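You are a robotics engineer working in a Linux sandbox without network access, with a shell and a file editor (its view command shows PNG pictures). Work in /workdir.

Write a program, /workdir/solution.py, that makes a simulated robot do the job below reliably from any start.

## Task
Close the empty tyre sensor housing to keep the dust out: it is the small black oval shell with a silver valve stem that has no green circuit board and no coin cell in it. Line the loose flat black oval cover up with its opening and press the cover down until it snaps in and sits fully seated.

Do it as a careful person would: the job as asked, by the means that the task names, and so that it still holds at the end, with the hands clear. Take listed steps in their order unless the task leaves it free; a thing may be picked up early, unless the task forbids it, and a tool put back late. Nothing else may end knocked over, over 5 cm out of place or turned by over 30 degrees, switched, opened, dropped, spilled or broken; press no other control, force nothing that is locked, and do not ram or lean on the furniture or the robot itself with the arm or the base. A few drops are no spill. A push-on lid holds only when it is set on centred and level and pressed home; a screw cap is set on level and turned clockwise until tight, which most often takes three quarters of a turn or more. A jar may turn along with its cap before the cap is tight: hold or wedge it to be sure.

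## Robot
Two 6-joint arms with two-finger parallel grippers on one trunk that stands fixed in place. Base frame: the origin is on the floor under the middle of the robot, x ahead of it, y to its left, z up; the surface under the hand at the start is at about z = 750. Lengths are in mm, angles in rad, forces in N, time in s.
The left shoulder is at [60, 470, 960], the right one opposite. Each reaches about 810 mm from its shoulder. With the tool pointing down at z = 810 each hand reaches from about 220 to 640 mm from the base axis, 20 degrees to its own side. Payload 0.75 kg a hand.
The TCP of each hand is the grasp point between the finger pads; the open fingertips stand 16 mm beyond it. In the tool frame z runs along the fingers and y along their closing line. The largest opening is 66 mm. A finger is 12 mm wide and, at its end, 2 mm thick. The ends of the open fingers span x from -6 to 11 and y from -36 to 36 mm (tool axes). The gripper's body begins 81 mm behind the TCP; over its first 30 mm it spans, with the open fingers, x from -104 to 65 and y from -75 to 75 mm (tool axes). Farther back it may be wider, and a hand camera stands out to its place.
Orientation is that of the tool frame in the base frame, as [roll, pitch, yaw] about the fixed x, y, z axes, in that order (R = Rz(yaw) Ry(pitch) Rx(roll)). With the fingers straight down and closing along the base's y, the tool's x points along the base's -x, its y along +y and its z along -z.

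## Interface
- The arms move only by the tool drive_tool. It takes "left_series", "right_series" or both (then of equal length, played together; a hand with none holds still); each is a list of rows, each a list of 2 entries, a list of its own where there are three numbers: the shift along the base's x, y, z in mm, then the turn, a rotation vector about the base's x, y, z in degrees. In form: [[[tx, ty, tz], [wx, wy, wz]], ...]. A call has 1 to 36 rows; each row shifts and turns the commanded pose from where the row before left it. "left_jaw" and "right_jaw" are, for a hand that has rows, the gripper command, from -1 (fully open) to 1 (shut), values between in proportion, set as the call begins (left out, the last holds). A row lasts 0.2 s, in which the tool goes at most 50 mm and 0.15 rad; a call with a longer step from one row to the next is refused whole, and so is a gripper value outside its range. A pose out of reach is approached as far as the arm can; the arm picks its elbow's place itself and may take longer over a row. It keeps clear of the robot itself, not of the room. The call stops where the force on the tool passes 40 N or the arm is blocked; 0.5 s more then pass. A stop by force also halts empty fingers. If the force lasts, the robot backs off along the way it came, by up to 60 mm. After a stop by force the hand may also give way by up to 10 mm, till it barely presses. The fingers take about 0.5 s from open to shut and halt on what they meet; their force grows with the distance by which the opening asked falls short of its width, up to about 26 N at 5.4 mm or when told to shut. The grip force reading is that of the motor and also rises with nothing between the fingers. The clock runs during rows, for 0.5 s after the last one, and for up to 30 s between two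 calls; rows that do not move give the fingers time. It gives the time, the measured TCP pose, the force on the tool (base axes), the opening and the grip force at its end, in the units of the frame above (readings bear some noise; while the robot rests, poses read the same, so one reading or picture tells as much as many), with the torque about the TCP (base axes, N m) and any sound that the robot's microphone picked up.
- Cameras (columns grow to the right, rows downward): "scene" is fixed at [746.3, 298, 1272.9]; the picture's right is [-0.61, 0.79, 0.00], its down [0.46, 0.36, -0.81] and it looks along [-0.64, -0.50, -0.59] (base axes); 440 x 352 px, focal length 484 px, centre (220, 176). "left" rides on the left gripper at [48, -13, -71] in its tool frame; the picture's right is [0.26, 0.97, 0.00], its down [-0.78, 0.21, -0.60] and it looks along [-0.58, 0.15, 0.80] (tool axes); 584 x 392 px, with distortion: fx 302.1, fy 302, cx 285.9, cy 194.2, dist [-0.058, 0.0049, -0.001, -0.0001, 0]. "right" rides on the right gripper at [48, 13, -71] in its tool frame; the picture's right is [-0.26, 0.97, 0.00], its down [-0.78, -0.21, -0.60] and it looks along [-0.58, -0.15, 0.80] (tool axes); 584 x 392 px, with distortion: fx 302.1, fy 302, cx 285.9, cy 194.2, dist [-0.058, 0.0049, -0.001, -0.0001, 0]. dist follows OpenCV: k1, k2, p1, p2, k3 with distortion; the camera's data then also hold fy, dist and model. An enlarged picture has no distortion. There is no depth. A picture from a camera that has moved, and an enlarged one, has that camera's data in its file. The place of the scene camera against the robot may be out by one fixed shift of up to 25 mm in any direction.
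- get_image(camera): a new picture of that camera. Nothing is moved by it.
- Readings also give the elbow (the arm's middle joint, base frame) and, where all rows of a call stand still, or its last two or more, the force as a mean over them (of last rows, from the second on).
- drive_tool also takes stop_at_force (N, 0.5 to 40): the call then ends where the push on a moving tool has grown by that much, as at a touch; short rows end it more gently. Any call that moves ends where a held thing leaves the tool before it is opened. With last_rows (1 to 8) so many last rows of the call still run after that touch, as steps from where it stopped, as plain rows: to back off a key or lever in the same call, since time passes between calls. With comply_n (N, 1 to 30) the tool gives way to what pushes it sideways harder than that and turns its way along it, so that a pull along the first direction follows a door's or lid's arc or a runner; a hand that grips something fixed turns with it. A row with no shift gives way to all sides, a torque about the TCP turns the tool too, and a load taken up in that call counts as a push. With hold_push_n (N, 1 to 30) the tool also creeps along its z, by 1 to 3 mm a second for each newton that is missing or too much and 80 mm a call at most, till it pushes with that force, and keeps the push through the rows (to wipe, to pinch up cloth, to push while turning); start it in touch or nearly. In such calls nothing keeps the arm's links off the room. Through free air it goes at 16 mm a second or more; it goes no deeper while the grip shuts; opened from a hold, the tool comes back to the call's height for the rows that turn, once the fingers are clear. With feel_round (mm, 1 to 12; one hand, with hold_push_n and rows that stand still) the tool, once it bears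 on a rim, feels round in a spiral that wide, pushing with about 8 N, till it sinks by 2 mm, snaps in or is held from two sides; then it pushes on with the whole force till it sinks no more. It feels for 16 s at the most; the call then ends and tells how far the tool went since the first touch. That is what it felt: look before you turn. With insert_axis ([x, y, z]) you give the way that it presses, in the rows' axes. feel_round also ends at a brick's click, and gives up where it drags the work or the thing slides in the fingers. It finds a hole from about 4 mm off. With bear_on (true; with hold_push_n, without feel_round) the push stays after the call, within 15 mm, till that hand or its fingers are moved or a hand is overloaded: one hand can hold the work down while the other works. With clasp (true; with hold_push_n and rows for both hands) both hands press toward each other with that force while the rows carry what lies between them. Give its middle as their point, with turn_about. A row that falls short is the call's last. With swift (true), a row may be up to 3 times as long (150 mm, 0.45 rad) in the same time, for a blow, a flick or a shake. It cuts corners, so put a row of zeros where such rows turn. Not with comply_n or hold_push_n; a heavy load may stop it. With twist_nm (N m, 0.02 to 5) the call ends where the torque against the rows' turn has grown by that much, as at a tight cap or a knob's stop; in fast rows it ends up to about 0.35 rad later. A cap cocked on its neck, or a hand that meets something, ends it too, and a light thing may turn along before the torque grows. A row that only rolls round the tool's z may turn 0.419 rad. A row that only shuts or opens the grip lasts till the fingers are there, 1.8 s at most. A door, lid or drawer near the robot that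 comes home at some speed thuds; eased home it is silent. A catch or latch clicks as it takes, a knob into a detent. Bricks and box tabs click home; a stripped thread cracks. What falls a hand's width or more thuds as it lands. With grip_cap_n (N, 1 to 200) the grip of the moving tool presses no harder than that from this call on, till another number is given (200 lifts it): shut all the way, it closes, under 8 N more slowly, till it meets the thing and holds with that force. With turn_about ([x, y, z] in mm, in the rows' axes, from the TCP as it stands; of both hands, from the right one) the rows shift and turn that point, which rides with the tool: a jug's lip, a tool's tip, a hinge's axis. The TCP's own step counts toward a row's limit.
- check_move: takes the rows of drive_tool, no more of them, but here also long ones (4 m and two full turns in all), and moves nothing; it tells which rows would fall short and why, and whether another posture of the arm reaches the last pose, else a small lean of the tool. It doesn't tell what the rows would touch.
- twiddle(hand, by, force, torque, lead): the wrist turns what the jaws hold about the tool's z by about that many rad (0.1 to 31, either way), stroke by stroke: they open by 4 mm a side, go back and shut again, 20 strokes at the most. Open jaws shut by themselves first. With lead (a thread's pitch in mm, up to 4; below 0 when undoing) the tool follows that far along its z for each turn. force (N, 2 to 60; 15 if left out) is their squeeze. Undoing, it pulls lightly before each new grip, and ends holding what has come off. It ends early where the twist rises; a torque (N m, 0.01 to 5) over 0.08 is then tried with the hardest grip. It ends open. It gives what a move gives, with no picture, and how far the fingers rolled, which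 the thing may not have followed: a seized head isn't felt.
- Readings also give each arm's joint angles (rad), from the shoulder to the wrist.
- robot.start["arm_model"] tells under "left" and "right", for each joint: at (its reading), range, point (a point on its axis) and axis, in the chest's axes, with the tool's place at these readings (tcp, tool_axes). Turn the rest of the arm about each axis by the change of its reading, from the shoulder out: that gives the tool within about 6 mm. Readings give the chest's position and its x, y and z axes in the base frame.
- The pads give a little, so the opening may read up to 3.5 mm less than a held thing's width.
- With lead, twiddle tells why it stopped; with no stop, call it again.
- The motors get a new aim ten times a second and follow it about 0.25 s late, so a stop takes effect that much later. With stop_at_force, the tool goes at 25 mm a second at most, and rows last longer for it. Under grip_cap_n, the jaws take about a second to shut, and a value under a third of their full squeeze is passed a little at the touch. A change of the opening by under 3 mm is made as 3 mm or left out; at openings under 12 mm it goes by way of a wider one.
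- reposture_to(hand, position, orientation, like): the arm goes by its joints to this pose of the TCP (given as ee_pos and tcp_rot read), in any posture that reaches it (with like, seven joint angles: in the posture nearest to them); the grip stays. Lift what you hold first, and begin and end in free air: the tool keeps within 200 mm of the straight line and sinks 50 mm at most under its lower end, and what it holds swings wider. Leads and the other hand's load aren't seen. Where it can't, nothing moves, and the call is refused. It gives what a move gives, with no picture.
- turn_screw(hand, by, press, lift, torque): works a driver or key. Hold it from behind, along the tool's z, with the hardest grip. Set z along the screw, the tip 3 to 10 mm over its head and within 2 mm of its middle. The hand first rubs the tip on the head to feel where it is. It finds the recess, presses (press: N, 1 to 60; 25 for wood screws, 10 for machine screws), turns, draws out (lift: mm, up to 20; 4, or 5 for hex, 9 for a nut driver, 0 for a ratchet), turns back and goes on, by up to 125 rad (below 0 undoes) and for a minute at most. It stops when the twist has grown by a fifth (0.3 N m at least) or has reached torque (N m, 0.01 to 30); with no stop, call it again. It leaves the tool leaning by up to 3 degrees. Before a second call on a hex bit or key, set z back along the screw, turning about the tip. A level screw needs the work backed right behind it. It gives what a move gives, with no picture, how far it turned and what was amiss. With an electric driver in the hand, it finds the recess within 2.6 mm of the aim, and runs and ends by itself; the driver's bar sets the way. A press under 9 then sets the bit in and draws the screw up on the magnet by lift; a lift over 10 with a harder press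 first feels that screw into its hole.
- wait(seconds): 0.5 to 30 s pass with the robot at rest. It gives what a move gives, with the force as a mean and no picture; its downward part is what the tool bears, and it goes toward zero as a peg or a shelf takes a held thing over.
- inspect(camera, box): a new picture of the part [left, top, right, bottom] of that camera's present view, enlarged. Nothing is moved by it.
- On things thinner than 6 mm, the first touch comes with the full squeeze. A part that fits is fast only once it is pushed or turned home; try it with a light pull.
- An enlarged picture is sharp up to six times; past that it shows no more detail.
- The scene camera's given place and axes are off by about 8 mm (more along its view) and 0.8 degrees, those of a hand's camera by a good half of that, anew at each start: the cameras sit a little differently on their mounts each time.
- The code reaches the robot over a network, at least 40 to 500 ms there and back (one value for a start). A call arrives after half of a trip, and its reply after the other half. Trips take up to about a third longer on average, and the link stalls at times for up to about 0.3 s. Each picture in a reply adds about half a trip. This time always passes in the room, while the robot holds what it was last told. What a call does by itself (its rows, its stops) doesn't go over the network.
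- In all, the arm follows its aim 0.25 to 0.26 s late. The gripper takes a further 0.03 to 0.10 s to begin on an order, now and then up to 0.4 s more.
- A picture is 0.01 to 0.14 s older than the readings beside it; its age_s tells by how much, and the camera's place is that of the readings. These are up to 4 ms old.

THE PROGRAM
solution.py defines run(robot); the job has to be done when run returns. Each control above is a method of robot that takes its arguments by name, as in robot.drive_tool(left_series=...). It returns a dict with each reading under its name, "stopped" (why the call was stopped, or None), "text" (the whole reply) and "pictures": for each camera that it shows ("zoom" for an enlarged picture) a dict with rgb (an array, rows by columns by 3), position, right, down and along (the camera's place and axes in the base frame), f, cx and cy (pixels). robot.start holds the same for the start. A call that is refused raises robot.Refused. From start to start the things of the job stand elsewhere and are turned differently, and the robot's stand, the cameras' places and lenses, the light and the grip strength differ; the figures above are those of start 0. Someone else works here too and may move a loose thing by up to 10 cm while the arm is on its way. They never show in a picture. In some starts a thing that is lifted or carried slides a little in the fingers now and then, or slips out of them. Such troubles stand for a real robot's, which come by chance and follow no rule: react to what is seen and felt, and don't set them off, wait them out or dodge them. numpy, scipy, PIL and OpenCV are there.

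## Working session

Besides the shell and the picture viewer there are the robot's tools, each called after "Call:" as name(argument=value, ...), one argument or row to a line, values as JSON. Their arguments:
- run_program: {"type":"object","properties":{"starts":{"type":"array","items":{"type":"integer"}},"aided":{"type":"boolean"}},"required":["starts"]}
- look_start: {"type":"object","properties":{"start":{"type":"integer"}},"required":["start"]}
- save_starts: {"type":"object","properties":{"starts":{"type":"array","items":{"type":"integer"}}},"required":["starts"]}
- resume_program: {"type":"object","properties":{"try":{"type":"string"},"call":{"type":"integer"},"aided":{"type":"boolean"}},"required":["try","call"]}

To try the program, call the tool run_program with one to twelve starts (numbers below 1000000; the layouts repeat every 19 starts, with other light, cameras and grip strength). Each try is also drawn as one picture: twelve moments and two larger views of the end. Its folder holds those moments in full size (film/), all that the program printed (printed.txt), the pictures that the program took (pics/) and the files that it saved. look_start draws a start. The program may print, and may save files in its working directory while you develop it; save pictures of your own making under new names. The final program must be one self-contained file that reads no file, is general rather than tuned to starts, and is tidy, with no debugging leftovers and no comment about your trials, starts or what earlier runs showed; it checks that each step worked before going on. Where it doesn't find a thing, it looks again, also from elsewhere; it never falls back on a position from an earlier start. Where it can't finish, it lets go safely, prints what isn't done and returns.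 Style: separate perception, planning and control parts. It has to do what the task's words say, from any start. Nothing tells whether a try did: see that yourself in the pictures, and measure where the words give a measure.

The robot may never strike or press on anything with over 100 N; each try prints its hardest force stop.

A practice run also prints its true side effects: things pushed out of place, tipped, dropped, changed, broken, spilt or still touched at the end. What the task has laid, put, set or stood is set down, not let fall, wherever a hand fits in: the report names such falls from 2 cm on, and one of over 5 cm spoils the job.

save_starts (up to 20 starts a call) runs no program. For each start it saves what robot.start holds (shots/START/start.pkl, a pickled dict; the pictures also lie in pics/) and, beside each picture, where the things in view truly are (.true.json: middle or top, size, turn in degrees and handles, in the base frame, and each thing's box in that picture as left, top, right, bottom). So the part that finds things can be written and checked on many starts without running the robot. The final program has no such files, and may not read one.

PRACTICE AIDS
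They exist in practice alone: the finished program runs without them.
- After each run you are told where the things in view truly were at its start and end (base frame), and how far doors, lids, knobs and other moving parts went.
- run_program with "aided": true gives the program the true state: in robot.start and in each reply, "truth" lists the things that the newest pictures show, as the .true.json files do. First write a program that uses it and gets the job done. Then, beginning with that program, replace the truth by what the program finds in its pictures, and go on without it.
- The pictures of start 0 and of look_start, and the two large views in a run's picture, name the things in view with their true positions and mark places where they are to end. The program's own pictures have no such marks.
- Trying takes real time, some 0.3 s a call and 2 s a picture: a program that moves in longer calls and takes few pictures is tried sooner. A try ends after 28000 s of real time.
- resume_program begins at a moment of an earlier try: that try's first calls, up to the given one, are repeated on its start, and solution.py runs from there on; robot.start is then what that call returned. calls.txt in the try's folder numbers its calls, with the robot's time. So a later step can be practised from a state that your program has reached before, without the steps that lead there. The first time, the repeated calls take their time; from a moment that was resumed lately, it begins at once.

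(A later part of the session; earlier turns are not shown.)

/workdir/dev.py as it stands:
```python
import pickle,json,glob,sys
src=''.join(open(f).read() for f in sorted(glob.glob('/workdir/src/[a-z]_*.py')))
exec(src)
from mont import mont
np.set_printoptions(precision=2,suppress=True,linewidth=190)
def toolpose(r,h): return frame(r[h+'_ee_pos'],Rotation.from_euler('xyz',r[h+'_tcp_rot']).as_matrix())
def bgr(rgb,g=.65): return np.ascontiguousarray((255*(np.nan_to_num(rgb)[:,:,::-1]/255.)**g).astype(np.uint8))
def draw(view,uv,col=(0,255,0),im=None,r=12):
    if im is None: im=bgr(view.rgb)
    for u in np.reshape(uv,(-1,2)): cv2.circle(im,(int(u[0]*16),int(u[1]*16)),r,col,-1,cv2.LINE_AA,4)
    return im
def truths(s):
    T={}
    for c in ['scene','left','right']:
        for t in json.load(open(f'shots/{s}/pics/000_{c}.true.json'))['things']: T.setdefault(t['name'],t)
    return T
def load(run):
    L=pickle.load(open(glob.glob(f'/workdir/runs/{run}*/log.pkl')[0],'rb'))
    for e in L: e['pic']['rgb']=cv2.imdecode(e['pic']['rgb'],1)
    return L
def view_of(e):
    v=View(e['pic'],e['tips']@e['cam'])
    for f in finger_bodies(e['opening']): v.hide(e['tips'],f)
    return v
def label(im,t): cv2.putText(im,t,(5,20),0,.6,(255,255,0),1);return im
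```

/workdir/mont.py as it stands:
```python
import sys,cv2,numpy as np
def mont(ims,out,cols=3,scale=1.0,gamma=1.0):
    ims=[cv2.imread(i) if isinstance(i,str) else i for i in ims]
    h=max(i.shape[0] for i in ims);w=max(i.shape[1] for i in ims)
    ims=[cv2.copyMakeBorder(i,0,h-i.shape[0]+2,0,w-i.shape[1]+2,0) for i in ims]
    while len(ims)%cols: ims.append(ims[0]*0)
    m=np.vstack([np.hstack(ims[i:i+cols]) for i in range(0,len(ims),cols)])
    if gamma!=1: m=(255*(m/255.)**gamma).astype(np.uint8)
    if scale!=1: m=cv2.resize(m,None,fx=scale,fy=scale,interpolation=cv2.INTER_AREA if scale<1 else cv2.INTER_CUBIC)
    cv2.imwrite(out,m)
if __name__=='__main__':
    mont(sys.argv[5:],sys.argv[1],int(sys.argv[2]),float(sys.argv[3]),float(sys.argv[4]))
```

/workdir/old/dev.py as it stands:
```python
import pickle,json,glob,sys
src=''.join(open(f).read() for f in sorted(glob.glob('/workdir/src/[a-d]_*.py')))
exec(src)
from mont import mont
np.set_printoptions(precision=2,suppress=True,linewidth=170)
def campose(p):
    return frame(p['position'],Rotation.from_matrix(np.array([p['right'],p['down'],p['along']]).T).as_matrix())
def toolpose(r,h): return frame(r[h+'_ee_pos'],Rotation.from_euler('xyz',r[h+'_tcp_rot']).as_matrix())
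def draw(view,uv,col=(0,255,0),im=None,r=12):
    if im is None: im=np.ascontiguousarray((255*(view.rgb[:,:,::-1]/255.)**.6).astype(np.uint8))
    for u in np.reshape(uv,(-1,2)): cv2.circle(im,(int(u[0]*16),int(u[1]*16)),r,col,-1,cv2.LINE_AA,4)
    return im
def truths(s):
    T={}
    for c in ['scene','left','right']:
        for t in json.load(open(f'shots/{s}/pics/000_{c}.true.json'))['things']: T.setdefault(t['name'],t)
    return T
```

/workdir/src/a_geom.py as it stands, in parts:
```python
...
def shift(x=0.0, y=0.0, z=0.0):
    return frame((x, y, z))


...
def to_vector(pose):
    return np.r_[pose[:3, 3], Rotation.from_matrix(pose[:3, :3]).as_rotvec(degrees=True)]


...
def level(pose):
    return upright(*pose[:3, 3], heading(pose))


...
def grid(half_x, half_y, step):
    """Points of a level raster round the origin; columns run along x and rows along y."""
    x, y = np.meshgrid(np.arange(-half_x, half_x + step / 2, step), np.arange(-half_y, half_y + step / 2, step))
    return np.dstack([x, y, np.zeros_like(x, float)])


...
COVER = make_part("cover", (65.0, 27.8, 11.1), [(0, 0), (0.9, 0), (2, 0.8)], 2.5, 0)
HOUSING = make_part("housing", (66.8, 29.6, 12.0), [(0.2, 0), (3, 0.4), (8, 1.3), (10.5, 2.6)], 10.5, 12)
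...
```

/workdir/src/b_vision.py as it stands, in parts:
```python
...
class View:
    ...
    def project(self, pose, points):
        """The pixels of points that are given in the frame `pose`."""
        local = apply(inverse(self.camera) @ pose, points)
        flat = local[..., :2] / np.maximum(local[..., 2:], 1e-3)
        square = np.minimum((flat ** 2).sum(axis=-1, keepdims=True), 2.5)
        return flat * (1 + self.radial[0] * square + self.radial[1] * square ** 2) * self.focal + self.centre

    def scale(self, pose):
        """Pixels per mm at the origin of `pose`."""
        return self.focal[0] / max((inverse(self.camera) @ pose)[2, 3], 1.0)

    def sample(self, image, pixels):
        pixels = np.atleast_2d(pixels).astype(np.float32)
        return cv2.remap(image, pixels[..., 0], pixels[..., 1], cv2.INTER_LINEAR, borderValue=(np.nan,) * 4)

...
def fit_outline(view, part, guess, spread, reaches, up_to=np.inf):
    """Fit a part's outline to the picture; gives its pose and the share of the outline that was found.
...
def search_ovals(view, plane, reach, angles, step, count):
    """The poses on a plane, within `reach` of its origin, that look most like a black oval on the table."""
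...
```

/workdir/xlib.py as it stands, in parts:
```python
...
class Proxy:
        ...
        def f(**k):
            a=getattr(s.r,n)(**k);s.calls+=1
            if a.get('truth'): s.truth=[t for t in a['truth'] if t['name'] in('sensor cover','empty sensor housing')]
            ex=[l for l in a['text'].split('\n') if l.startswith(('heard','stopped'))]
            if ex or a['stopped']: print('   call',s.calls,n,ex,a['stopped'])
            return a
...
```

Call:
run_program(
  starts=[1,3,7,11,13,16],
  aided=true,
)

```text
start 1: the program ran to its end; ended at 8 s after 14 calls; force stops 0; side effects: none; picture: runs/021_start1/film.png
truly, at the start (base frame, mm): empty sensor housing middle [283.0, -98.0, 763.0], turned 52.0 degrees; valve nut middle [275.0, -88.0, 764.0], turned to 0.0 degrees (shut 0.0, open 720.0); spares box lid middle [620.0, 226.0, 898.0], turned to -0.0 degrees (shut 0.0, open 150.0); sensor cover middle [400.0, 150.0, 751.0], turned -90.0 degrees; spares box middle [622.0, 234.0, 825.0], turned -21.0 degrees; old coin cell middle [600.0, -106.0, 753.0], turned -77.0 degrees; sensor board middle [606.0, -131.0, 753.0], turned -77.0 degrees; zip bag flap middle [626.0, -6.0, 752.0], turned to -0.0 degrees (shut 0.0, open 120.0); zip bag middle [637.0, -20.0, 753.0], turned -90.0 degrees; new coin cell middle [649.0, -35.0, 753.0], turned 28.0 degrees; nail brush middle [490.0, 480.0, 767.0], turned -115.0 degrees; thread spool middle [664.0, 218.0, 774.0], turned -90.0 degrees; zip bag flap middle [666.0, -107.0, 752.0], turned to -0.0 degrees (shut 0.0, open 120.0); zip bag middle [675.0, -121.0, 753.0], turned -90.0 degrees; new coin cell middle [684.0, -87.0, 755.0], turned -66.0 degrees; new coin cell middle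 [688.0, -134.0, 753.0], turned -132.0 degrees
truly, at the end (base frame, mm): empty sensor housing middle [283.0, -98.0, 763.0], turned 52.0 degrees; valve nut middle [275.0, -88.0, 764.0], turned to 0.0 degrees (shut 0.0, open 720.0); sensor cover middle [400.0, 150.0, 751.0], turned -90.0 degrees; spares box lid middle [620.0, 226.0, 898.0], turned to -0.0 degrees (shut 0.0, open 150.0); spares box middle [622.0, 234.0, 825.0], turned -21.0 degrees; old coin cell middle [600.0, -106.0, 753.0], turned -77.0 degrees; sensor board middle [606.0, -131.0, 753.0], turned -77.0 degrees
truly, parts that move: valve nut turns from 0 (shut) to 720 (open) degrees: 0 at the start, 0 to 0 on the way, 0 at the end; spares box lid turns from 0 (shut) to 150 (open) degrees: -0 at the start, -0 to -0 on the way, -0 at the end; zip bag flap turns from 0 (shut) to 120 (open) degrees: -0 at the start, -0 to -0 on the way, -0 at the end; zip bag flap turns from 0 (shut) to 120 (open) degrees: -0 at the start, -0 to -0 on the way, -0 at the end; zip bag flap turns from 0 (shut) to 120 (open) degrees: -0 at the start, -0 to -0 on the way, -0 at the end
left [ 2.19 -1.4   2.76] [array([ 2.23, -1.42,  2.54]), array([ 2.31, -1.29,  3.28])]
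1 [406. 130. 756.   0.   0.  84.]
2 [372. 304. 756.   0.   0.   0.]
3 [372.  52. 756.   0.   0.   0.]
4 [242. 338. 756.   0.   0.  84.]
right [ 0.99  1.21 -5.61] [array([ 1.15,  1.21, -5.44]), array([ 1.07,  1.11, -5.68])]
6 [ 296. -126.  756.    0.    0.   48.]
7 [390. 116. 756.   0.   0.  84.]
8 [ 738. -112.  756.    0.    0.  108.]
9 [694. -20. 756.   0.   0. 168.]

start 3: the program ran to its end; ended at 9 s after 14 calls; force stops 0; side effects: none; picture: runs/021_start3/film.png
truly, at the start (base frame, mm): empty sensor housing middle [376.0, -116.0, 763.0], turned 152.0 degrees; sensor cover middle [400.0, 100.0, 751.0], turned -90.0 degrees; spares box lid middle [620.0, 176.0, 898.0], turned to -0.0 degrees (shut 0.0, open 150.0); valve nut middle [367.0, -126.0, 764.0], turned to 0.0 degrees (shut 0.0, open 720.0); spares box middle [622.0, 184.0, 825.0], turned -21.0 degrees; thread spool middle [664.0, 168.0, 774.0], turned -90.0 degrees; nail brush middle [490.0, 430.0, 767.0], turned -115.0 degrees; old coin cell middle [600.0, -156.0, 753.0], turned -77.0 degrees; zip bag flap middle [626.0, -56.0, 752.0], turned to -0.0 degrees (shut 0.0, open 120.0); sensor board middle [606.0, -181.0, 753.0], turned -77.0 degrees; zip bag middle [637.0, -70.0, 753.0], turned -90.0 degrees; old coin cell middle [696.0, -13.0, 755.0], turned -83.0 degrees; new coin cell middle [649.0, -85.0, 753.0], turned 28.0 degrees; open tyre sensor middle [716.0, -24.0, 763.0], turned -83.0 degrees; sensor board middle [699.0, -38.0, 755.0], turned -83.0 degrees; zip bag flap middle [666.0, -157.0, 752.0], turned to -0.0 degrees (shut 0.0, open 120.0)
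truly, at the end (base frame, mm): empty sensor housing middle [376.0, -116.0, 763.0], turned 152.0 degrees; valve nut middle [367.0, -126.0, 764.0], turned to 0.0 degrees (shut 0.0, open 720.0); sensor cover middle [400.0, 100.0, 751.0], turned -90.0 degrees; spares box lid middle [620.0, 176.0, 898.0], turned to -0.0 degrees (shut 0.0, open 150.0); spares box middle [622.0, 184.0, 825.0], turned -21.0 degrees; old coin cell middle [600.0, -156.0, 753.0], turned -77.0 degrees; sensor board middle [606.0, -181.0, 753.0], turned -77.0 degrees; zip bag flap middle [626.0, -56.0, 752.0], turned to -0.0 degrees (shut 0.0, open 120.0)
truly, parts that move: spares box lid turns from 0 (shut) to 150 (open) degrees: -0 at the start, -0 to -0 on the way, -0 at the end; valve nut turns from 0 (shut) to 720 (open) degrees: 0 at the start, 0 to 0 on the way, 0 at the end; zip bag flap turns from 0 (shut) to 120 (open) degrees: -0 at the start, -0 to -0 on the way, -0 at the end; zip bag flap turns from 0 (shut) to 120 (open) degrees: -0 at the start, -0 to -0 on the way, -0 at the end; zip bag flap turns from 0 (shut) to 120 (open) degrees: -0 at the start, -0 to -0 on the way, -0 at the end
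left [-2.57 -5.96 -6.79] [array([-2.54, -5.9 , -6.43]), array([-2.44, -5.91, -6.43])]
1 [404. 102. 756.   0.   0.  84.]
2 [380. -96. 756.   0.   0. 144.]
3 [720. -42. 756.   0.   0. 156.]
4 [372.  34. 756.   0.   0.   0.]
right [ 7.09 -3.32  4.26] [array([ 7.57, -3.17,  5.18]), array([ 6.98, -3.4 ,  4.56])]
6 [ 366. -108.  756.    0.    0.  144.]
7 [408.  82. 756.   0.   0.  84.]
8 [650. -84. 756.   0.   0.  84.]
9 [ 678. -198.  756.    0.    0.   96.]

start 7: the program ran to its end; ended at 14 s after 14 calls; force stops 0; side effects: none; picture: runs/021_start7/film.png
truly, at the start (base frame, mm): empty sensor housing middle [482.0, -4.0, 763.0], turned 31.0 degrees; valve nut middle [478.0, 9.0, 764.0], turned to 0.0 degrees (shut 0.0, open 720.0); sensor cover middle [450.0, 100.0, 751.0], turned -90.0 degrees; old coin cell middle [650.0, -156.0, 753.0], turned -77.0 degrees; spares box lid middle [670.0, 176.0, 898.0], turned to -0.0 degrees (shut 0.0, open 150.0); sensor board middle [656.0, -181.0, 753.0], turned -77.0 degrees; nail brush middle [540.0, 430.0, 767.0], turned -115.0 degrees; zip bag flap middle [676.0, -56.0, 752.0], turned to -0.0 degrees (shut 0.0, open 120.0); zip bag middle [687.0, -70.0, 753.0], turned -90.0 degrees; new coin cell middle [699.0, -85.0, 753.0], turned 28.0 degrees; spares box middle [672.0, 184.0, 825.0], turned -21.0 degrees; zip bag flap middle [716.0, -157.0, 752.0], turned to -0.0 degrees (shut 0.0, open 120.0); new coin cell middle [734.0, -137.0, 755.0], turned -66.0 degrees; zip bag middle [725.0, -171.0, 753.0], turned -90.0 degrees; zip bag middle [749.0, -123.0, 755.0], turned -90.0 degrees; new coin cell middle [738.0, -184.0, 753.0], turned -132.0 degrees
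truly, at the end (base frame, mm): empty sensor housing middle [482.0, -4.0, 763.0], turned 31.0 degrees; sensor cover middle [450.0, 100.0, 751.0], turned -90.0 degrees; valve nut middle [478.0, 9.0, 764.0], turned to 0.0 degrees (shut 0.0, open 720.0); spares box lid middle [670.0, 176.0, 898.0], turned to -0.0 degrees (shut 0.0, open 150.0)
truly, parts that move: valve nut turns from 0 (shut) to 720 (open) degrees: 0 at the start, 0 to 0 on the way, 0 at the end; spares box lid turns from 0 (shut) to 150 (open) degrees: -0 at the start, -0 to -0 on the way, -0 at the end; zip bag flap turns from 0 (shut) to 120 (open) degrees: -0 at the start, -0 to -0 on the way, -0 at the end; zip bag flap turns from 0 (shut) to 120 (open) degrees: -0 at the start, -0 to -0 on the way, -0 at the end; zip bag flap turns from 0 (shut) to 120 (open) degrees: -0 at the start, -0 to -0 on the way, -0 at the end
left [ 7.84 -2.13  8.49] [array([ 8.2 , -1.99,  8.52]), array([ 7.94, -2.14,  8.6 ])]
1 [460.  86. 756.   0.   0.  96.]
2 [380. 296. 756.   0.   0.   0.]
3 [382.  50. 756.   0.   0.   0.]
4 [696. 198. 756.   0.   0.  24.]
right [-3.67 -2.29 -5.26] [array([-2.93, -2.05, -4.68]), array([-3.75, -2.35, -5.2 ])]
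6 [ 694. -130.  756.    0.    0.  108.]
7 [674. -50. 756.   0.   0. 168.]
8 [368. -56. 756.   0.   0.   0.]
9 [ 366. -324.  756.    0.    0.    0.]

start 11: the program ran to its end; ended at 8 s after 14 calls; force stops 0; side effects: none; picture: runs/021_start11/film.png
truly, at the start (base frame, mm): empty sensor housing middle [523.0, -104.0, 763.0], turned 123.0 degrees; sensor cover middle [400.0, 100.0, 751.0], turned -90.0 degrees; spares box lid middle [620.0, 176.0, 898.0], turned to -0.0 degrees (shut 0.0, open 150.0); spares box middle [622.0, 184.0, 825.0], turned -21.0 degrees; valve nut middle [510.0, -108.0, 764.0], turned to 0.0 degrees (shut 0.0, open 720.0); thread spool middle [664.0, 168.0, 774.0], turned -90.0 degrees; nail brush middle [490.0, 430.0, 767.0], turned -115.0 degrees; zip bag flap middle [626.0, -56.0, 752.0], turned to -0.0 degrees (shut 0.0, open 120.0); old coin cell middle [600.0, -156.0, 753.0], turned -77.0 degrees; sensor board middle [606.0, -181.0, 753.0], turned -77.0 degrees; zip bag middle [637.0, -70.0, 753.0], turned -90.0 degrees; old coin cell middle [696.0, -13.0, 755.0], turned -83.0 degrees; new coin cell middle [649.0, -85.0, 753.0], turned 28.0 degrees; open tyre sensor middle [716.0, -24.0, 763.0], turned -83.0 degrees; sensor board middle [699.0, -38.0, 755.0], turned -83.0 degrees; valve nut middle [730.0, -28.0, 765.0], turned to 0.0 degrees (shut 0.0, open 720.0)
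truly, at the end (base frame, mm): empty sensor housing middle [523.0, -104.0, 763.0], turned 123.0 degrees; sensor cover middle [400.0, 100.0, 751.0], turned -90.0 degrees; valve nut middle [510.0, -108.0, 764.0], turned to 0.0 degrees (shut 0.0, open 720.0); spares box lid middle [620.0, 176.0, 898.0], turned to -0.0 degrees (shut 0.0, open 150.0); spares box middle [622.0, 184.0, 825.0], turned -21.0 degrees; old coin cell middle [600.0, -156.0, 753.0], turned -77.0 degrees; nail brush middle [490.0, 430.0, 767.0], turned -115.0 degrees; sensor board middle [606.0, -181.0, 753.0], turned -77.0 degrees
truly, parts that move: spares box lid turns from 0 (shut) to 150 (open) degrees: -0 at the start, -0 to -0 on the way, -0 at the end; valve nut turns from 0 (shut) to 720 (open) degrees: 0 at the start, 0 to 0 on the way, 0 at the end; zip bag flap turns from 0 (shut) to 120 (open) degrees: -0 at the start, -0 to -0 on the way, -0 at the end; valve nut turns from 0 (shut) to 720 (open) degrees: 0 at the start, 0 to 0 on the way, 0 at the end; valve nut turns from 0 (shut) to 720 (open) degrees: 0 at the start, 0 to 0 on the way, 0 at the end; zip bag flap turns from 0 (shut) to 120 (open) degrees: -0 at the start, -0 to -0 on the way, -0 at the end; zip bag flap turns from 0 (shut) to 120 (open) degrees: -0 at the start, -0 to -0 on the way, -0 at the end
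left [-3.19 -6.95 -4.36] [array([-3.11, -6.99, -4.9 ]), array([-3.16, -6.82, -3.91])]
1 [414.  84. 756.   0.   0.  84.]
2 [364. 300. 756.   0.   0.   0.]
3 [366.  34. 756.   0.   0.   0.]
4 [652. 180. 756.   0.   0.   0.]
right [-0.62  8.94 -4.31] [array([-0.78,  9.06, -4.05]), array([-1.01,  8.7 , -4.74])]
6 [514. -88. 756.   0.   0. 120.]
7 [654. -18. 756.   0.   0.  96.]
8 [374.  92. 756.   0.   0.  96.]
9 [ 714. -126.  756.    0.    0.  108.]

start 13: the program ran to its end; ended at 13 s after 14 calls; force stops 0; side effects: none; picture: runs/021_start13/film.png
truly, at the start (base frame, mm): empty sensor housing middle [458.0, 34.0, 763.0], turned 42.0 degrees; sensor cover middle [400.0, 150.0, 751.0], turned -90.0 degrees; spares box lid middle [620.0, 226.0, 898.0], turned to -0.0 degrees (shut 0.0, open 150.0); valve nut middle [452.0, 46.0, 764.0], turned to 0.0 degrees (shut 0.0, open 720.0); spares box middle [622.0, 234.0, 825.0], turned -21.0 degrees; nail brush middle [490.0, 480.0, 767.0], turned -115.0 degrees; old coin cell middle [600.0, -106.0, 753.0], turned -77.0 degrees; sensor board middle [606.0, -131.0, 753.0], turned -77.0 degrees; zip bag middle [637.0, -20.0, 753.0], turned -90.0 degrees; new coin cell middle [649.0, -35.0, 753.0], turned 28.0 degrees; zip bag flap middle [666.0, -107.0, 752.0], turned to -0.0 degrees (shut 0.0, open 120.0); new coin cell middle [684.0, -87.0, 755.0], turned -66.0 degrees; zip bag middle [675.0, -121.0, 753.0], turned -90.0 degrees; zip bag middle [699.0, -73.0, 755.0], turned -90.0 degrees; new coin cell middle [688.0, -134.0, 753.0], turned -132.0 degrees; zip bag flap middle [710.0, -61.0, 755.0], turned to -0.0 degrees (shut 0.0, open 120.0)
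truly, at the end (base frame, mm): empty sensor housing middle [458.0, 34.0, 763.0], turned 42.0 degrees; sensor cover middle [400.0, 150.0, 751.0], turned -90.0 degrees; valve nut middle [452.0, 46.0, 764.0], turned to 0.0 degrees (shut 0.0, open 720.0); spares box lid middle [620.0, 226.0, 898.0], turned to -0.0 degrees (shut 0.0, open 150.0); spares box middle [622.0, 234.0, 825.0], turned -21.0 degrees; old coin cell middle [600.0, -106.0, 753.0], turned -77.0 degrees; sensor board middle [606.0, -131.0, 753.0], turned -77.0 degrees
truly, parts that move: spares box lid turns from 0 (shut) to 150 (open) degrees: -0 at the start, -0 to -0 on the way, -0 at the end; valve nut turns from 0 (shut) to 720 (open) degrees: 0 at the start, 0 to 0 on the way, 0 at the end; zip bag flap turns from 0 (shut) to 120 (open) degrees: -0 at the start, -0 to -0 on the way, -0 at the end; zip bag flap turns from 0 (shut) to 120 (open) degrees: -0 at the start, -0 to -0 on the way, -0 at the end; zip bag flap turns from 0 (shut) to 120 (open) degrees: -0 at the start, -0 to -0 on the way, -0 at the end
left [-0.57  4.39 -6.47] [array([-0.66,  4.34, -6.54]), array([-0.52,  4.49, -6.3 ])]
1 [398. 160. 756.   0.   0.  96.]
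2 [720.  34. 756.   0.   0.   0.]
3 [372. 332. 756.   0.   0.   0.]
4 [372.  64. 756.   0.   0.   0.]
right [ 5.59 -8.34  0.39] [array([ 5.69, -8.32,  0.49]), array([ 5.4 , -8.38,  0.07])]
6 [766. -66. 756.   0.   0.   0.]
7 [ 384. -334.  756.    0.    0.    0.]
8 [378. -64. 756.   0.   0.  60.]
9 [370. 170. 756.   0.   0. 168.]

start 16: the program ran to its end; ended at 8 s after 13 calls; force stops 0; side effects: none; picture: runs/021_start16/film.png
truly, at the start (base frame, mm): empty sensor housing middle [370.0, -152.0, 763.0], turned -121.0 degrees; valve nut middle [380.0, -161.0, 764.0], turned to 0.0 degrees (shut 0.0, open 720.0); sensor cover middle [400.0, 50.0, 751.0], turned -90.0 degrees; old coin cell middle [600.0, -206.0, 753.0], turned -77.0 degrees; sensor board middle [606.0, -230.0, 753.0], turned -77.0 degrees; spares box lid middle [620.0, 126.0, 898.0], turned to -0.0 degrees (shut 0.0, open 150.0); zip bag flap middle [666.0, -207.0, 752.0], turned to -0.0 degrees (shut 0.0, open 120.0); new coin cell middle [649.0, -134.0, 753.0], turned 28.0 degrees; zip bag middle [675.0, -221.0, 753.0], turned -90.0 degrees; spares box middle [622.0, 135.0, 825.0], turned -21.0 degrees; new coin cell middle [688.0, -234.0, 753.0], turned -132.0 degrees; new coin cell middle [684.0, -187.0, 755.0], turned -65.0 degrees; zip bag middle [699.0, -173.0, 755.0], turned -90.0 degrees; zip bag flap middle [710.0, -161.0, 755.0], turned to -0.0 degrees (shut 0.0, open 120.0); zip bag middle [730.0, -233.0, 753.0], turned -90.0 degrees; nail brush middle [490.0, 380.0, 767.0], turned -115.0 degrees
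truly, at the end (base frame, mm): empty sensor housing middle [370.0, -152.0, 763.0], turned -121.0 degrees; valve nut middle [380.0, -161.0, 764.0], turned to 0.0 degrees (shut 0.0, open 720.0); sensor cover middle [400.0, 50.0, 751.0], turned -90.0 degrees; spares box lid middle [620.0, 126.0, 898.0], turned to -0.0 degrees (shut 0.0, open 150.0); nail brush middle [490.0, 380.0, 767.0], turned -115.0 degrees; spares box middle [622.0, 135.0, 825.0], turned -21.0 degrees; old coin cell middle [600.0, -206.0, 753.0], turned -77.0 degrees; sensor board middle [606.0, -230.0, 753.0], turned -77.0 degrees; lamp switch middle [283.0, 536.0, 786.0], slid to 12.0 (shut 0.0, open 12.0); zip bag flap middle [626.0, -106.0, 752.0], turned to -0.0 degrees (shut 0.0, open 120.0)
truly, parts that move: valve nut turns from 0 (shut) to 720 (open) degrees: 0 at the start, 0 to 0 on the way, 0 at the end; spares box lid turns from 0 (shut) to 150 (open) degrees: -0 at the start, -0 to -0 on the way, -0 at the end; zip bag flap turns from 0 (shut) to 120 (open) degrees: -0 at the start, -0 to -0 on the way, -0 at the end; zip bag flap turns from 0 (shut) to 120 (open) degrees: -0 at the start, -0 to -0 on the way, -0 at the end; lamp switch slides from 0 (shut) to 12 (open) mm: 12 at the start, 12 to 12 on the way, 12 at the end; zip bag flap turns from 0 (shut) to 120 (open) degrees: -0 at the start, -0 to -0 on the way, -0 at the end
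left [-1.68 -0.18 -4.25] [array([-1.65, -0.16, -4.24]), array([-1.72,  0.13, -3.31])]
1 [622. 348. 756.   0.   0.  96.]
2 [370.  54. 756.   0.   0.  12.]
3 [370. 316. 756.   0.   0.   0.]
right [10.81 -5.65  6.07] [array([11.22, -5.59,  6.45]), array([ 9.65, -5.91,  5.58])]
5 [ 338. -150.  756.    0.    0.   60.]
6 [380.  36. 756.   0.   0.  84.]
7 [652. -92. 756.   0.   0.  96.]
8 [ 706. -200.  756.    0.    0.  108.]
```

```bash
cd /workdir && python3 - <<'E'
from dev import *
o=[]
for s in (1,3,7,11,13,16):
    L=load(f'021_start{s}/')
    for i,e in enumerate(L):
        if 'guess' not in e: continue
        v=view_of(e);r=[]
        fits=[]
        for part in (COVER,HOUSING):
            g=e['guess']@shift(z=part.height-6)
            for pose in search_ovals(v,g,(6,6),range(-15,16,3),1.,1):
                p,q=fit_outline(v,part,pose,np.array([3,3,8,3,3,3]),(3,1.5,.7,.5));fits.append((q,p,part.name))
        if not fits: print(s,i,'none');continue
        q,p,n=max(fits,key=lambda f:f[0])
        print(s,i,[(round(f[0],2),f[2]) for f in fits],to_vector(level(p)),round(v.scale(p),1))
        im=bgr(v.sample(v.rgb,v.project(p,grid(42,50,.4))));o.append(label(im,f'{s} {i} {q:.2f}'))
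mont(o,'v/a.png',8,1)
E
```

```text
Traceback (most recent call last):
  File "<stdin>", line 4, in <module>
  File "/workdir/dev.py", line 18, in load
    L=pickle.load(open(glob.glob(f'/workdir/runs/{run}*/log.pkl')[0],'rb'))
                       ~~~~~~~~~~~~~~~~~~~~~~~~~~~~~~~~~~~~~~~~~~^^^
IndexError: list index out of range
```

View /workdir/v/a.png

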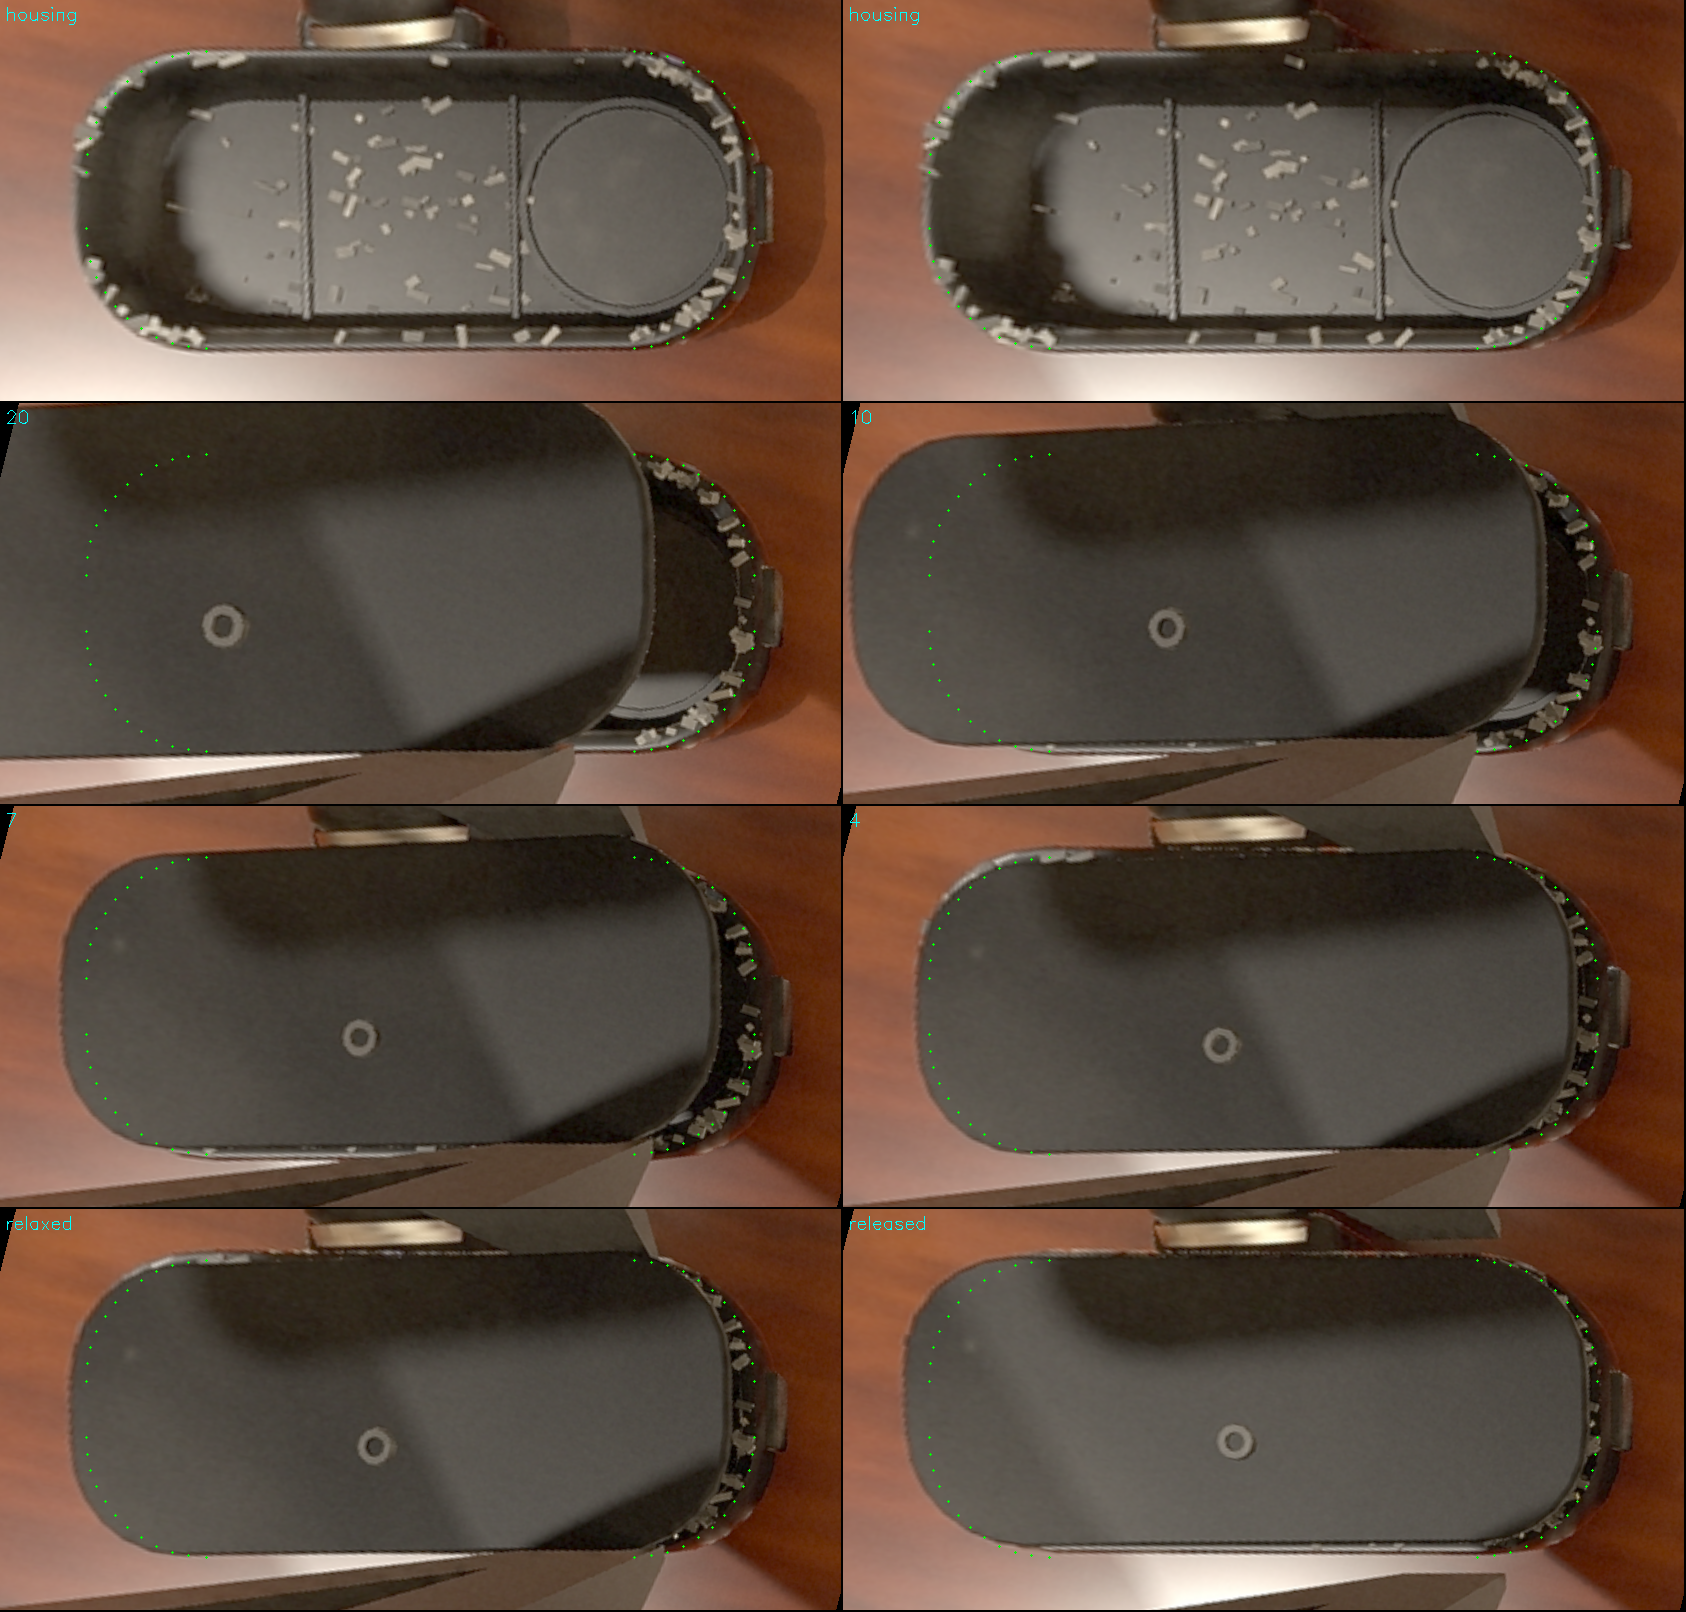

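```bash
cd /workdir && ls -la runs/021_start1 runs/021_start1/pics | head -30; sed -i "s#glob.glob(f'/workdir/runs/{run}\*/log.pkl')\[0\]#f'/workdir/runs/{run.replace(\".\",\"_start\")}/log.pkl'#" dev.py && grep -n "def load" -A2 dev.py; cat > t1.py <<'E'
from dev import *
o=[]
for s in (1,3,7,11,13,16):
    L=load(f'021.{s}')
    for i,e in enumerate(L):
        if 'guess' not in e: continue
        v=view_of(e);r=[]
        fits=[]
        for part in (COVER,HOUSING):
            g=e['guess']@shift(z=part.height-6)
            for pose in search_ovals(v,g,(6,6),range(-15,16,3),1.,1):
                p,q=fit_outline(v,part,pose,np.array([3,3,8,3,3,3]),(3,1.5,.7,.5));fits.append((q,p,part.name))
        if not fits: print(s,i,'none');continue
        q,p,n=max(fits,key=lambda f:f[0])
        print(s,i,[(round(float(f[0]),2),f[2]) for f in fits],to_vector(level(p)),round(v.scale(p),1))
        im=bgr(v.sample(v.rgb,v.project(p,grid(42,50,.4))));o.append(label(im,f'{s} {i} {q:.2f}'))
mont(o,'v/a.png',8,1)
E
python3 t1.py
```

```text
runs/021_start1:
total 3572
drwxr-xr-x  4 agent agent    4096 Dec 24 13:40 .
drwxr-xr-x 27 agent agent    4096 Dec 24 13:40 ..
-rw-r--r--  1 agent agent     249 Jan  1  1970 calls.txt
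drwxr-xr-x  2 agent agent    4096 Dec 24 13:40 film
-rw-r--r--  1 agent agent  975624 Jan  1  1970 film.png
-rw-r--r--  1 agent agent 2623323 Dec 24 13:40 log.pkl
drwxr-xr-x  2 agent agent    4096 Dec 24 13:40 pics
-rw-r--r--  1 agent agent     457 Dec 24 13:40 printed.txt
-rw-r--r--  1 agent agent   24859 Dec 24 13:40 solution.py

runs/021_start1/pics:
total 3684
drwxr-xr-x 2 agent agent   4096 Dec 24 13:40 .
drwxr-xr-x 4 agent agent   4096 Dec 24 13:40 ..
-rw-r--r-- 1 agent agent    274 Jan  1  1970 000_left.json
-rw-r--r-- 1 agent agent 321890 Jan  1  1970 000_left.png
-rw-r--r-- 1 agent agent    275 Jan  1  1970 000_right.json
-rw-r--r-- 1 agent agent 307364 Jan  1  1970 000_right.png
-rw-r--r-- 1 agent agent    195 Jan  1  1970 000_scene.json
-rw-r--r-- 1 agent agent 266494 Jan  1  1970 000_scene.png
-rw-r--r-- 1 agent agent    274 Jan  1  1970 004_left.json
-rw-r--r-- 1 agent agent 316277 Jan  1  1970 004_left.png
-rw-r--r-- 1 agent agent    196 Jan  1  1970 005_zoom.json
-rw-r--r-- 1 agent agent 254883 Jan  1  1970 005_zoom.png
-rw-r--r-- 1 agent agent    195 Jan  1  1970 006_zoom.json
-rw-r--r-- 1 agent agent 227966 Jan  1  1970 006_zoom.png
-rw-r--r-- 1 agent agent    195 Jan  1  1970 007_zoom.json
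-rw-r--r-- 1 agent agent 254672 Jan  1  1970 007_zoom.png
17:def load(run):
18-    L=pickle.load(open(f'/workdir/runs/{run.replace(".","_start")}/log.pkl','rb'))
19-    for e in L: e['pic']['rgb']=cv2.imdecode(e['pic']['rgb'],1)
1 1 [(0.81, 'cover'), (0.4, 'housing')] [407.9  130.48 753.71   0.     0.    86.85] 3.5
1 2 [(0.0, 'cover'), (0.0, 'housing')] [375.  307.  752.5   0.    0.    3. ] 3.1
1 3 [(0.0, 'cover'), (0.0, 'housing')] [375.79  49.49 754.47   0.     0.    -2.95] 2.8
1 4 none
1 6 [(0.49, 'cover'), (0.4, 'housing')] [ 293.55 -125.61  768.26    0.      0.     50.92] 2.9
1 7 [(0.78, 'cover'), (0.32, 'housing')] [400.94 131.93 741.27   0.     0.    89.06] 3.4
1 8 [(0.37, 'cover'), (0.46, 'housing')] [ 742.61 -110.84  758.92    0.      0.    111.6 ] 3.8
1 9 [(0.14, 'cover'), (0.16, 'housing')] [685.24 -22.02 762.17   0.     0.   177.46] 4.6
3 1 [(0.83, 'cover'), (0.4, 'housing')] [408.48 101.13 750.31   0.     0.    87.82] 3.4
3 2 [(0.0, 'cover'), (0.0, 'housing')] [377.62 -99.52 753.78   0.     0.   129.01] 2.6
3 3 [(0.14, 'cover'), (0.1, 'housing')] [724.45 -46.18 753.03   0.     0.   166.4 ] 4.0
3 4 [(0.43, 'cover'), (0.0, 'housing')] [375.14  32.63 750.59   0.     0.    -0.29] 2.7
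3 6 [(0.28, 'cover'), (0.38, 'housing')] [ 371.91 -106.47  744.09    0.      0.    144.7 ] 2.7
3 7 [(0.82, 'cover'), (0.27, 'housing')] [413.25  87.83 748.2    0.     0.    81.53] 3.5
3 8 [(0.26, 'cover'), (0.36, 'housing')] [649.29 -86.6  759.89   0.     0.    78.96] 4.2
3 9 [(0.39, 'cover'), (0.16, 'housing')] [ 689.52 -198.58  747.5     0.      0.    101.97] 3.9
7 1 [(0.85, 'cover'), (0.38, 'housing')] [457.86  86.19 759.41   0.     0.    88.24] 4.2
7 2 [(0.0, 'cover'), (0.0, 'housing')] [383.  298.  752.5   0.    0.    3. ] 3.1
7 3 [(0.0, 'cover'), (0.0, 'housing')] [385.   48.  752.5   0.    0.   -3. ] 2.8
7 4 none
7 6 [(0.12, 'cover'), (0.21, 'housing')] [ 689.32 -133.09  760.56    0.      0.    106.71] 3.9
7 7 [(0.09, 'cover'), (0.21, 'housing')] [670.54 -51.32 759.89   0.     0.   176.55] 4.5
7 8 [(0.0, 'cover'), (0.0, 'housing')] [371.31 -53.55 755.82   0.     0.     3.24] 2.8
7 9 [(0.0, 'cover'), (0.0, 'housing')] [ 369.97 -328.44  754.45    0.      0.     -3.3 ] 3.1
11 1 [(0.86, 'cover'), (0.44, 'housing')] [412.38  83.58 758.67   0.     0.    85.67] 3.5
11 2 [(0.0, 'cover'), (0.0, 'housing')] [368.  302.  752.5   0.    0.    0. ] 3.0
11 3 [(0.0, 'cover'), (0.0, 'housing')] [369.   32.  752.5   0.    0.    0. ] 2.7
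11 4 none
11 6 [(0.24, 'cover'), (0.51, 'housing')] [520.35 -87.73 752.93   0.     0.   129.09] 3.4
11 7 [(0.47, 'cover'), (0.43, 'housing')] [657.57 -18.22 751.79   0.     0.    95.1 ] 4.0
11 8 [(0.84, 'cover'), (0.32, 'housing')] [377.76 100.2  747.06   0.     0.    92.28] 3.0
11 9 [(0.16, 'cover'), (0.19, 'housing')] [ 707.01 -123.74  761.44    0.      0.    109.83] 3.9
13 1 [(0.83, 'cover'), (0.39, 'housing')] [403.08 159.58 749.3    0.     0.    91.62] 4.1
13 2 [(0.12, 'cover'), (0.18, 'housing')] [722.6   31.14 760.21   0.     0.    14.91] 4.3
13 3 [(0.0, 'cover'), (0.0, 'housing')] [376.   335.75 755.7    0.     0.    -0.13] 3.2
13 4 [(0.0, 'cover'), (0.0, 'housing')] [376.   62.  752.5   0.    0.    0. ] 2.8
13 6 [(0.14, 'cover'), (0.0, 'housing')] [764.77 -64.87 752.85   0.     0.    -2.59] 4.6
13 7 [(0.0, 'cover'), (0.0, 'housing')] [ 387.  -337.   752.5    0.     0.    -6. ] 3.2
13 8 [(0.0, 'cover'), (0.0, 'housing')] [380.73 -63.27 752.5    0.     0.    63.  ] 3.5
13 9 [(0.18, 'cover'), (0.0, 'housing')] [374.89 174.92 751.05   0.     0.   164.76] 2.8
16 1 [(0.29, 'cover'), (0.0, 'housing')] [626.74 352.31 753.6    0.     0.    94.15] 3.9
16 2 [(0.14, 'cover'), (0.27, 'housing')] [365.73  53.73 760.18   0.     0.    15.1 ] 3.1
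16 3 [(0.0, 'cover'), (0.0, 'housing')] [373.  320.  752.5   0.    0.    0. ] 3.1
16 5 [(0.35, 'cover'), (0.47, 'housing')] [ 341.12 -150.59  753.02    0.      0.     58.22] 3.4
16 6 [(0.76, 'cover'), (0.32, 'housing')] [390.02  42.19 739.28   0.     0.    89.25] 3.5
16 7 [(0.22, 'cover'), (0.35, 'housing')] [649.33 -94.26 762.55   0.     0.    91.2 ] 4.1
16 8 [(0.14, 'cover'), (0.11, 'housing')] [ 710.36 -199.83  753.29    0.      0.    113.24] 3.8
```

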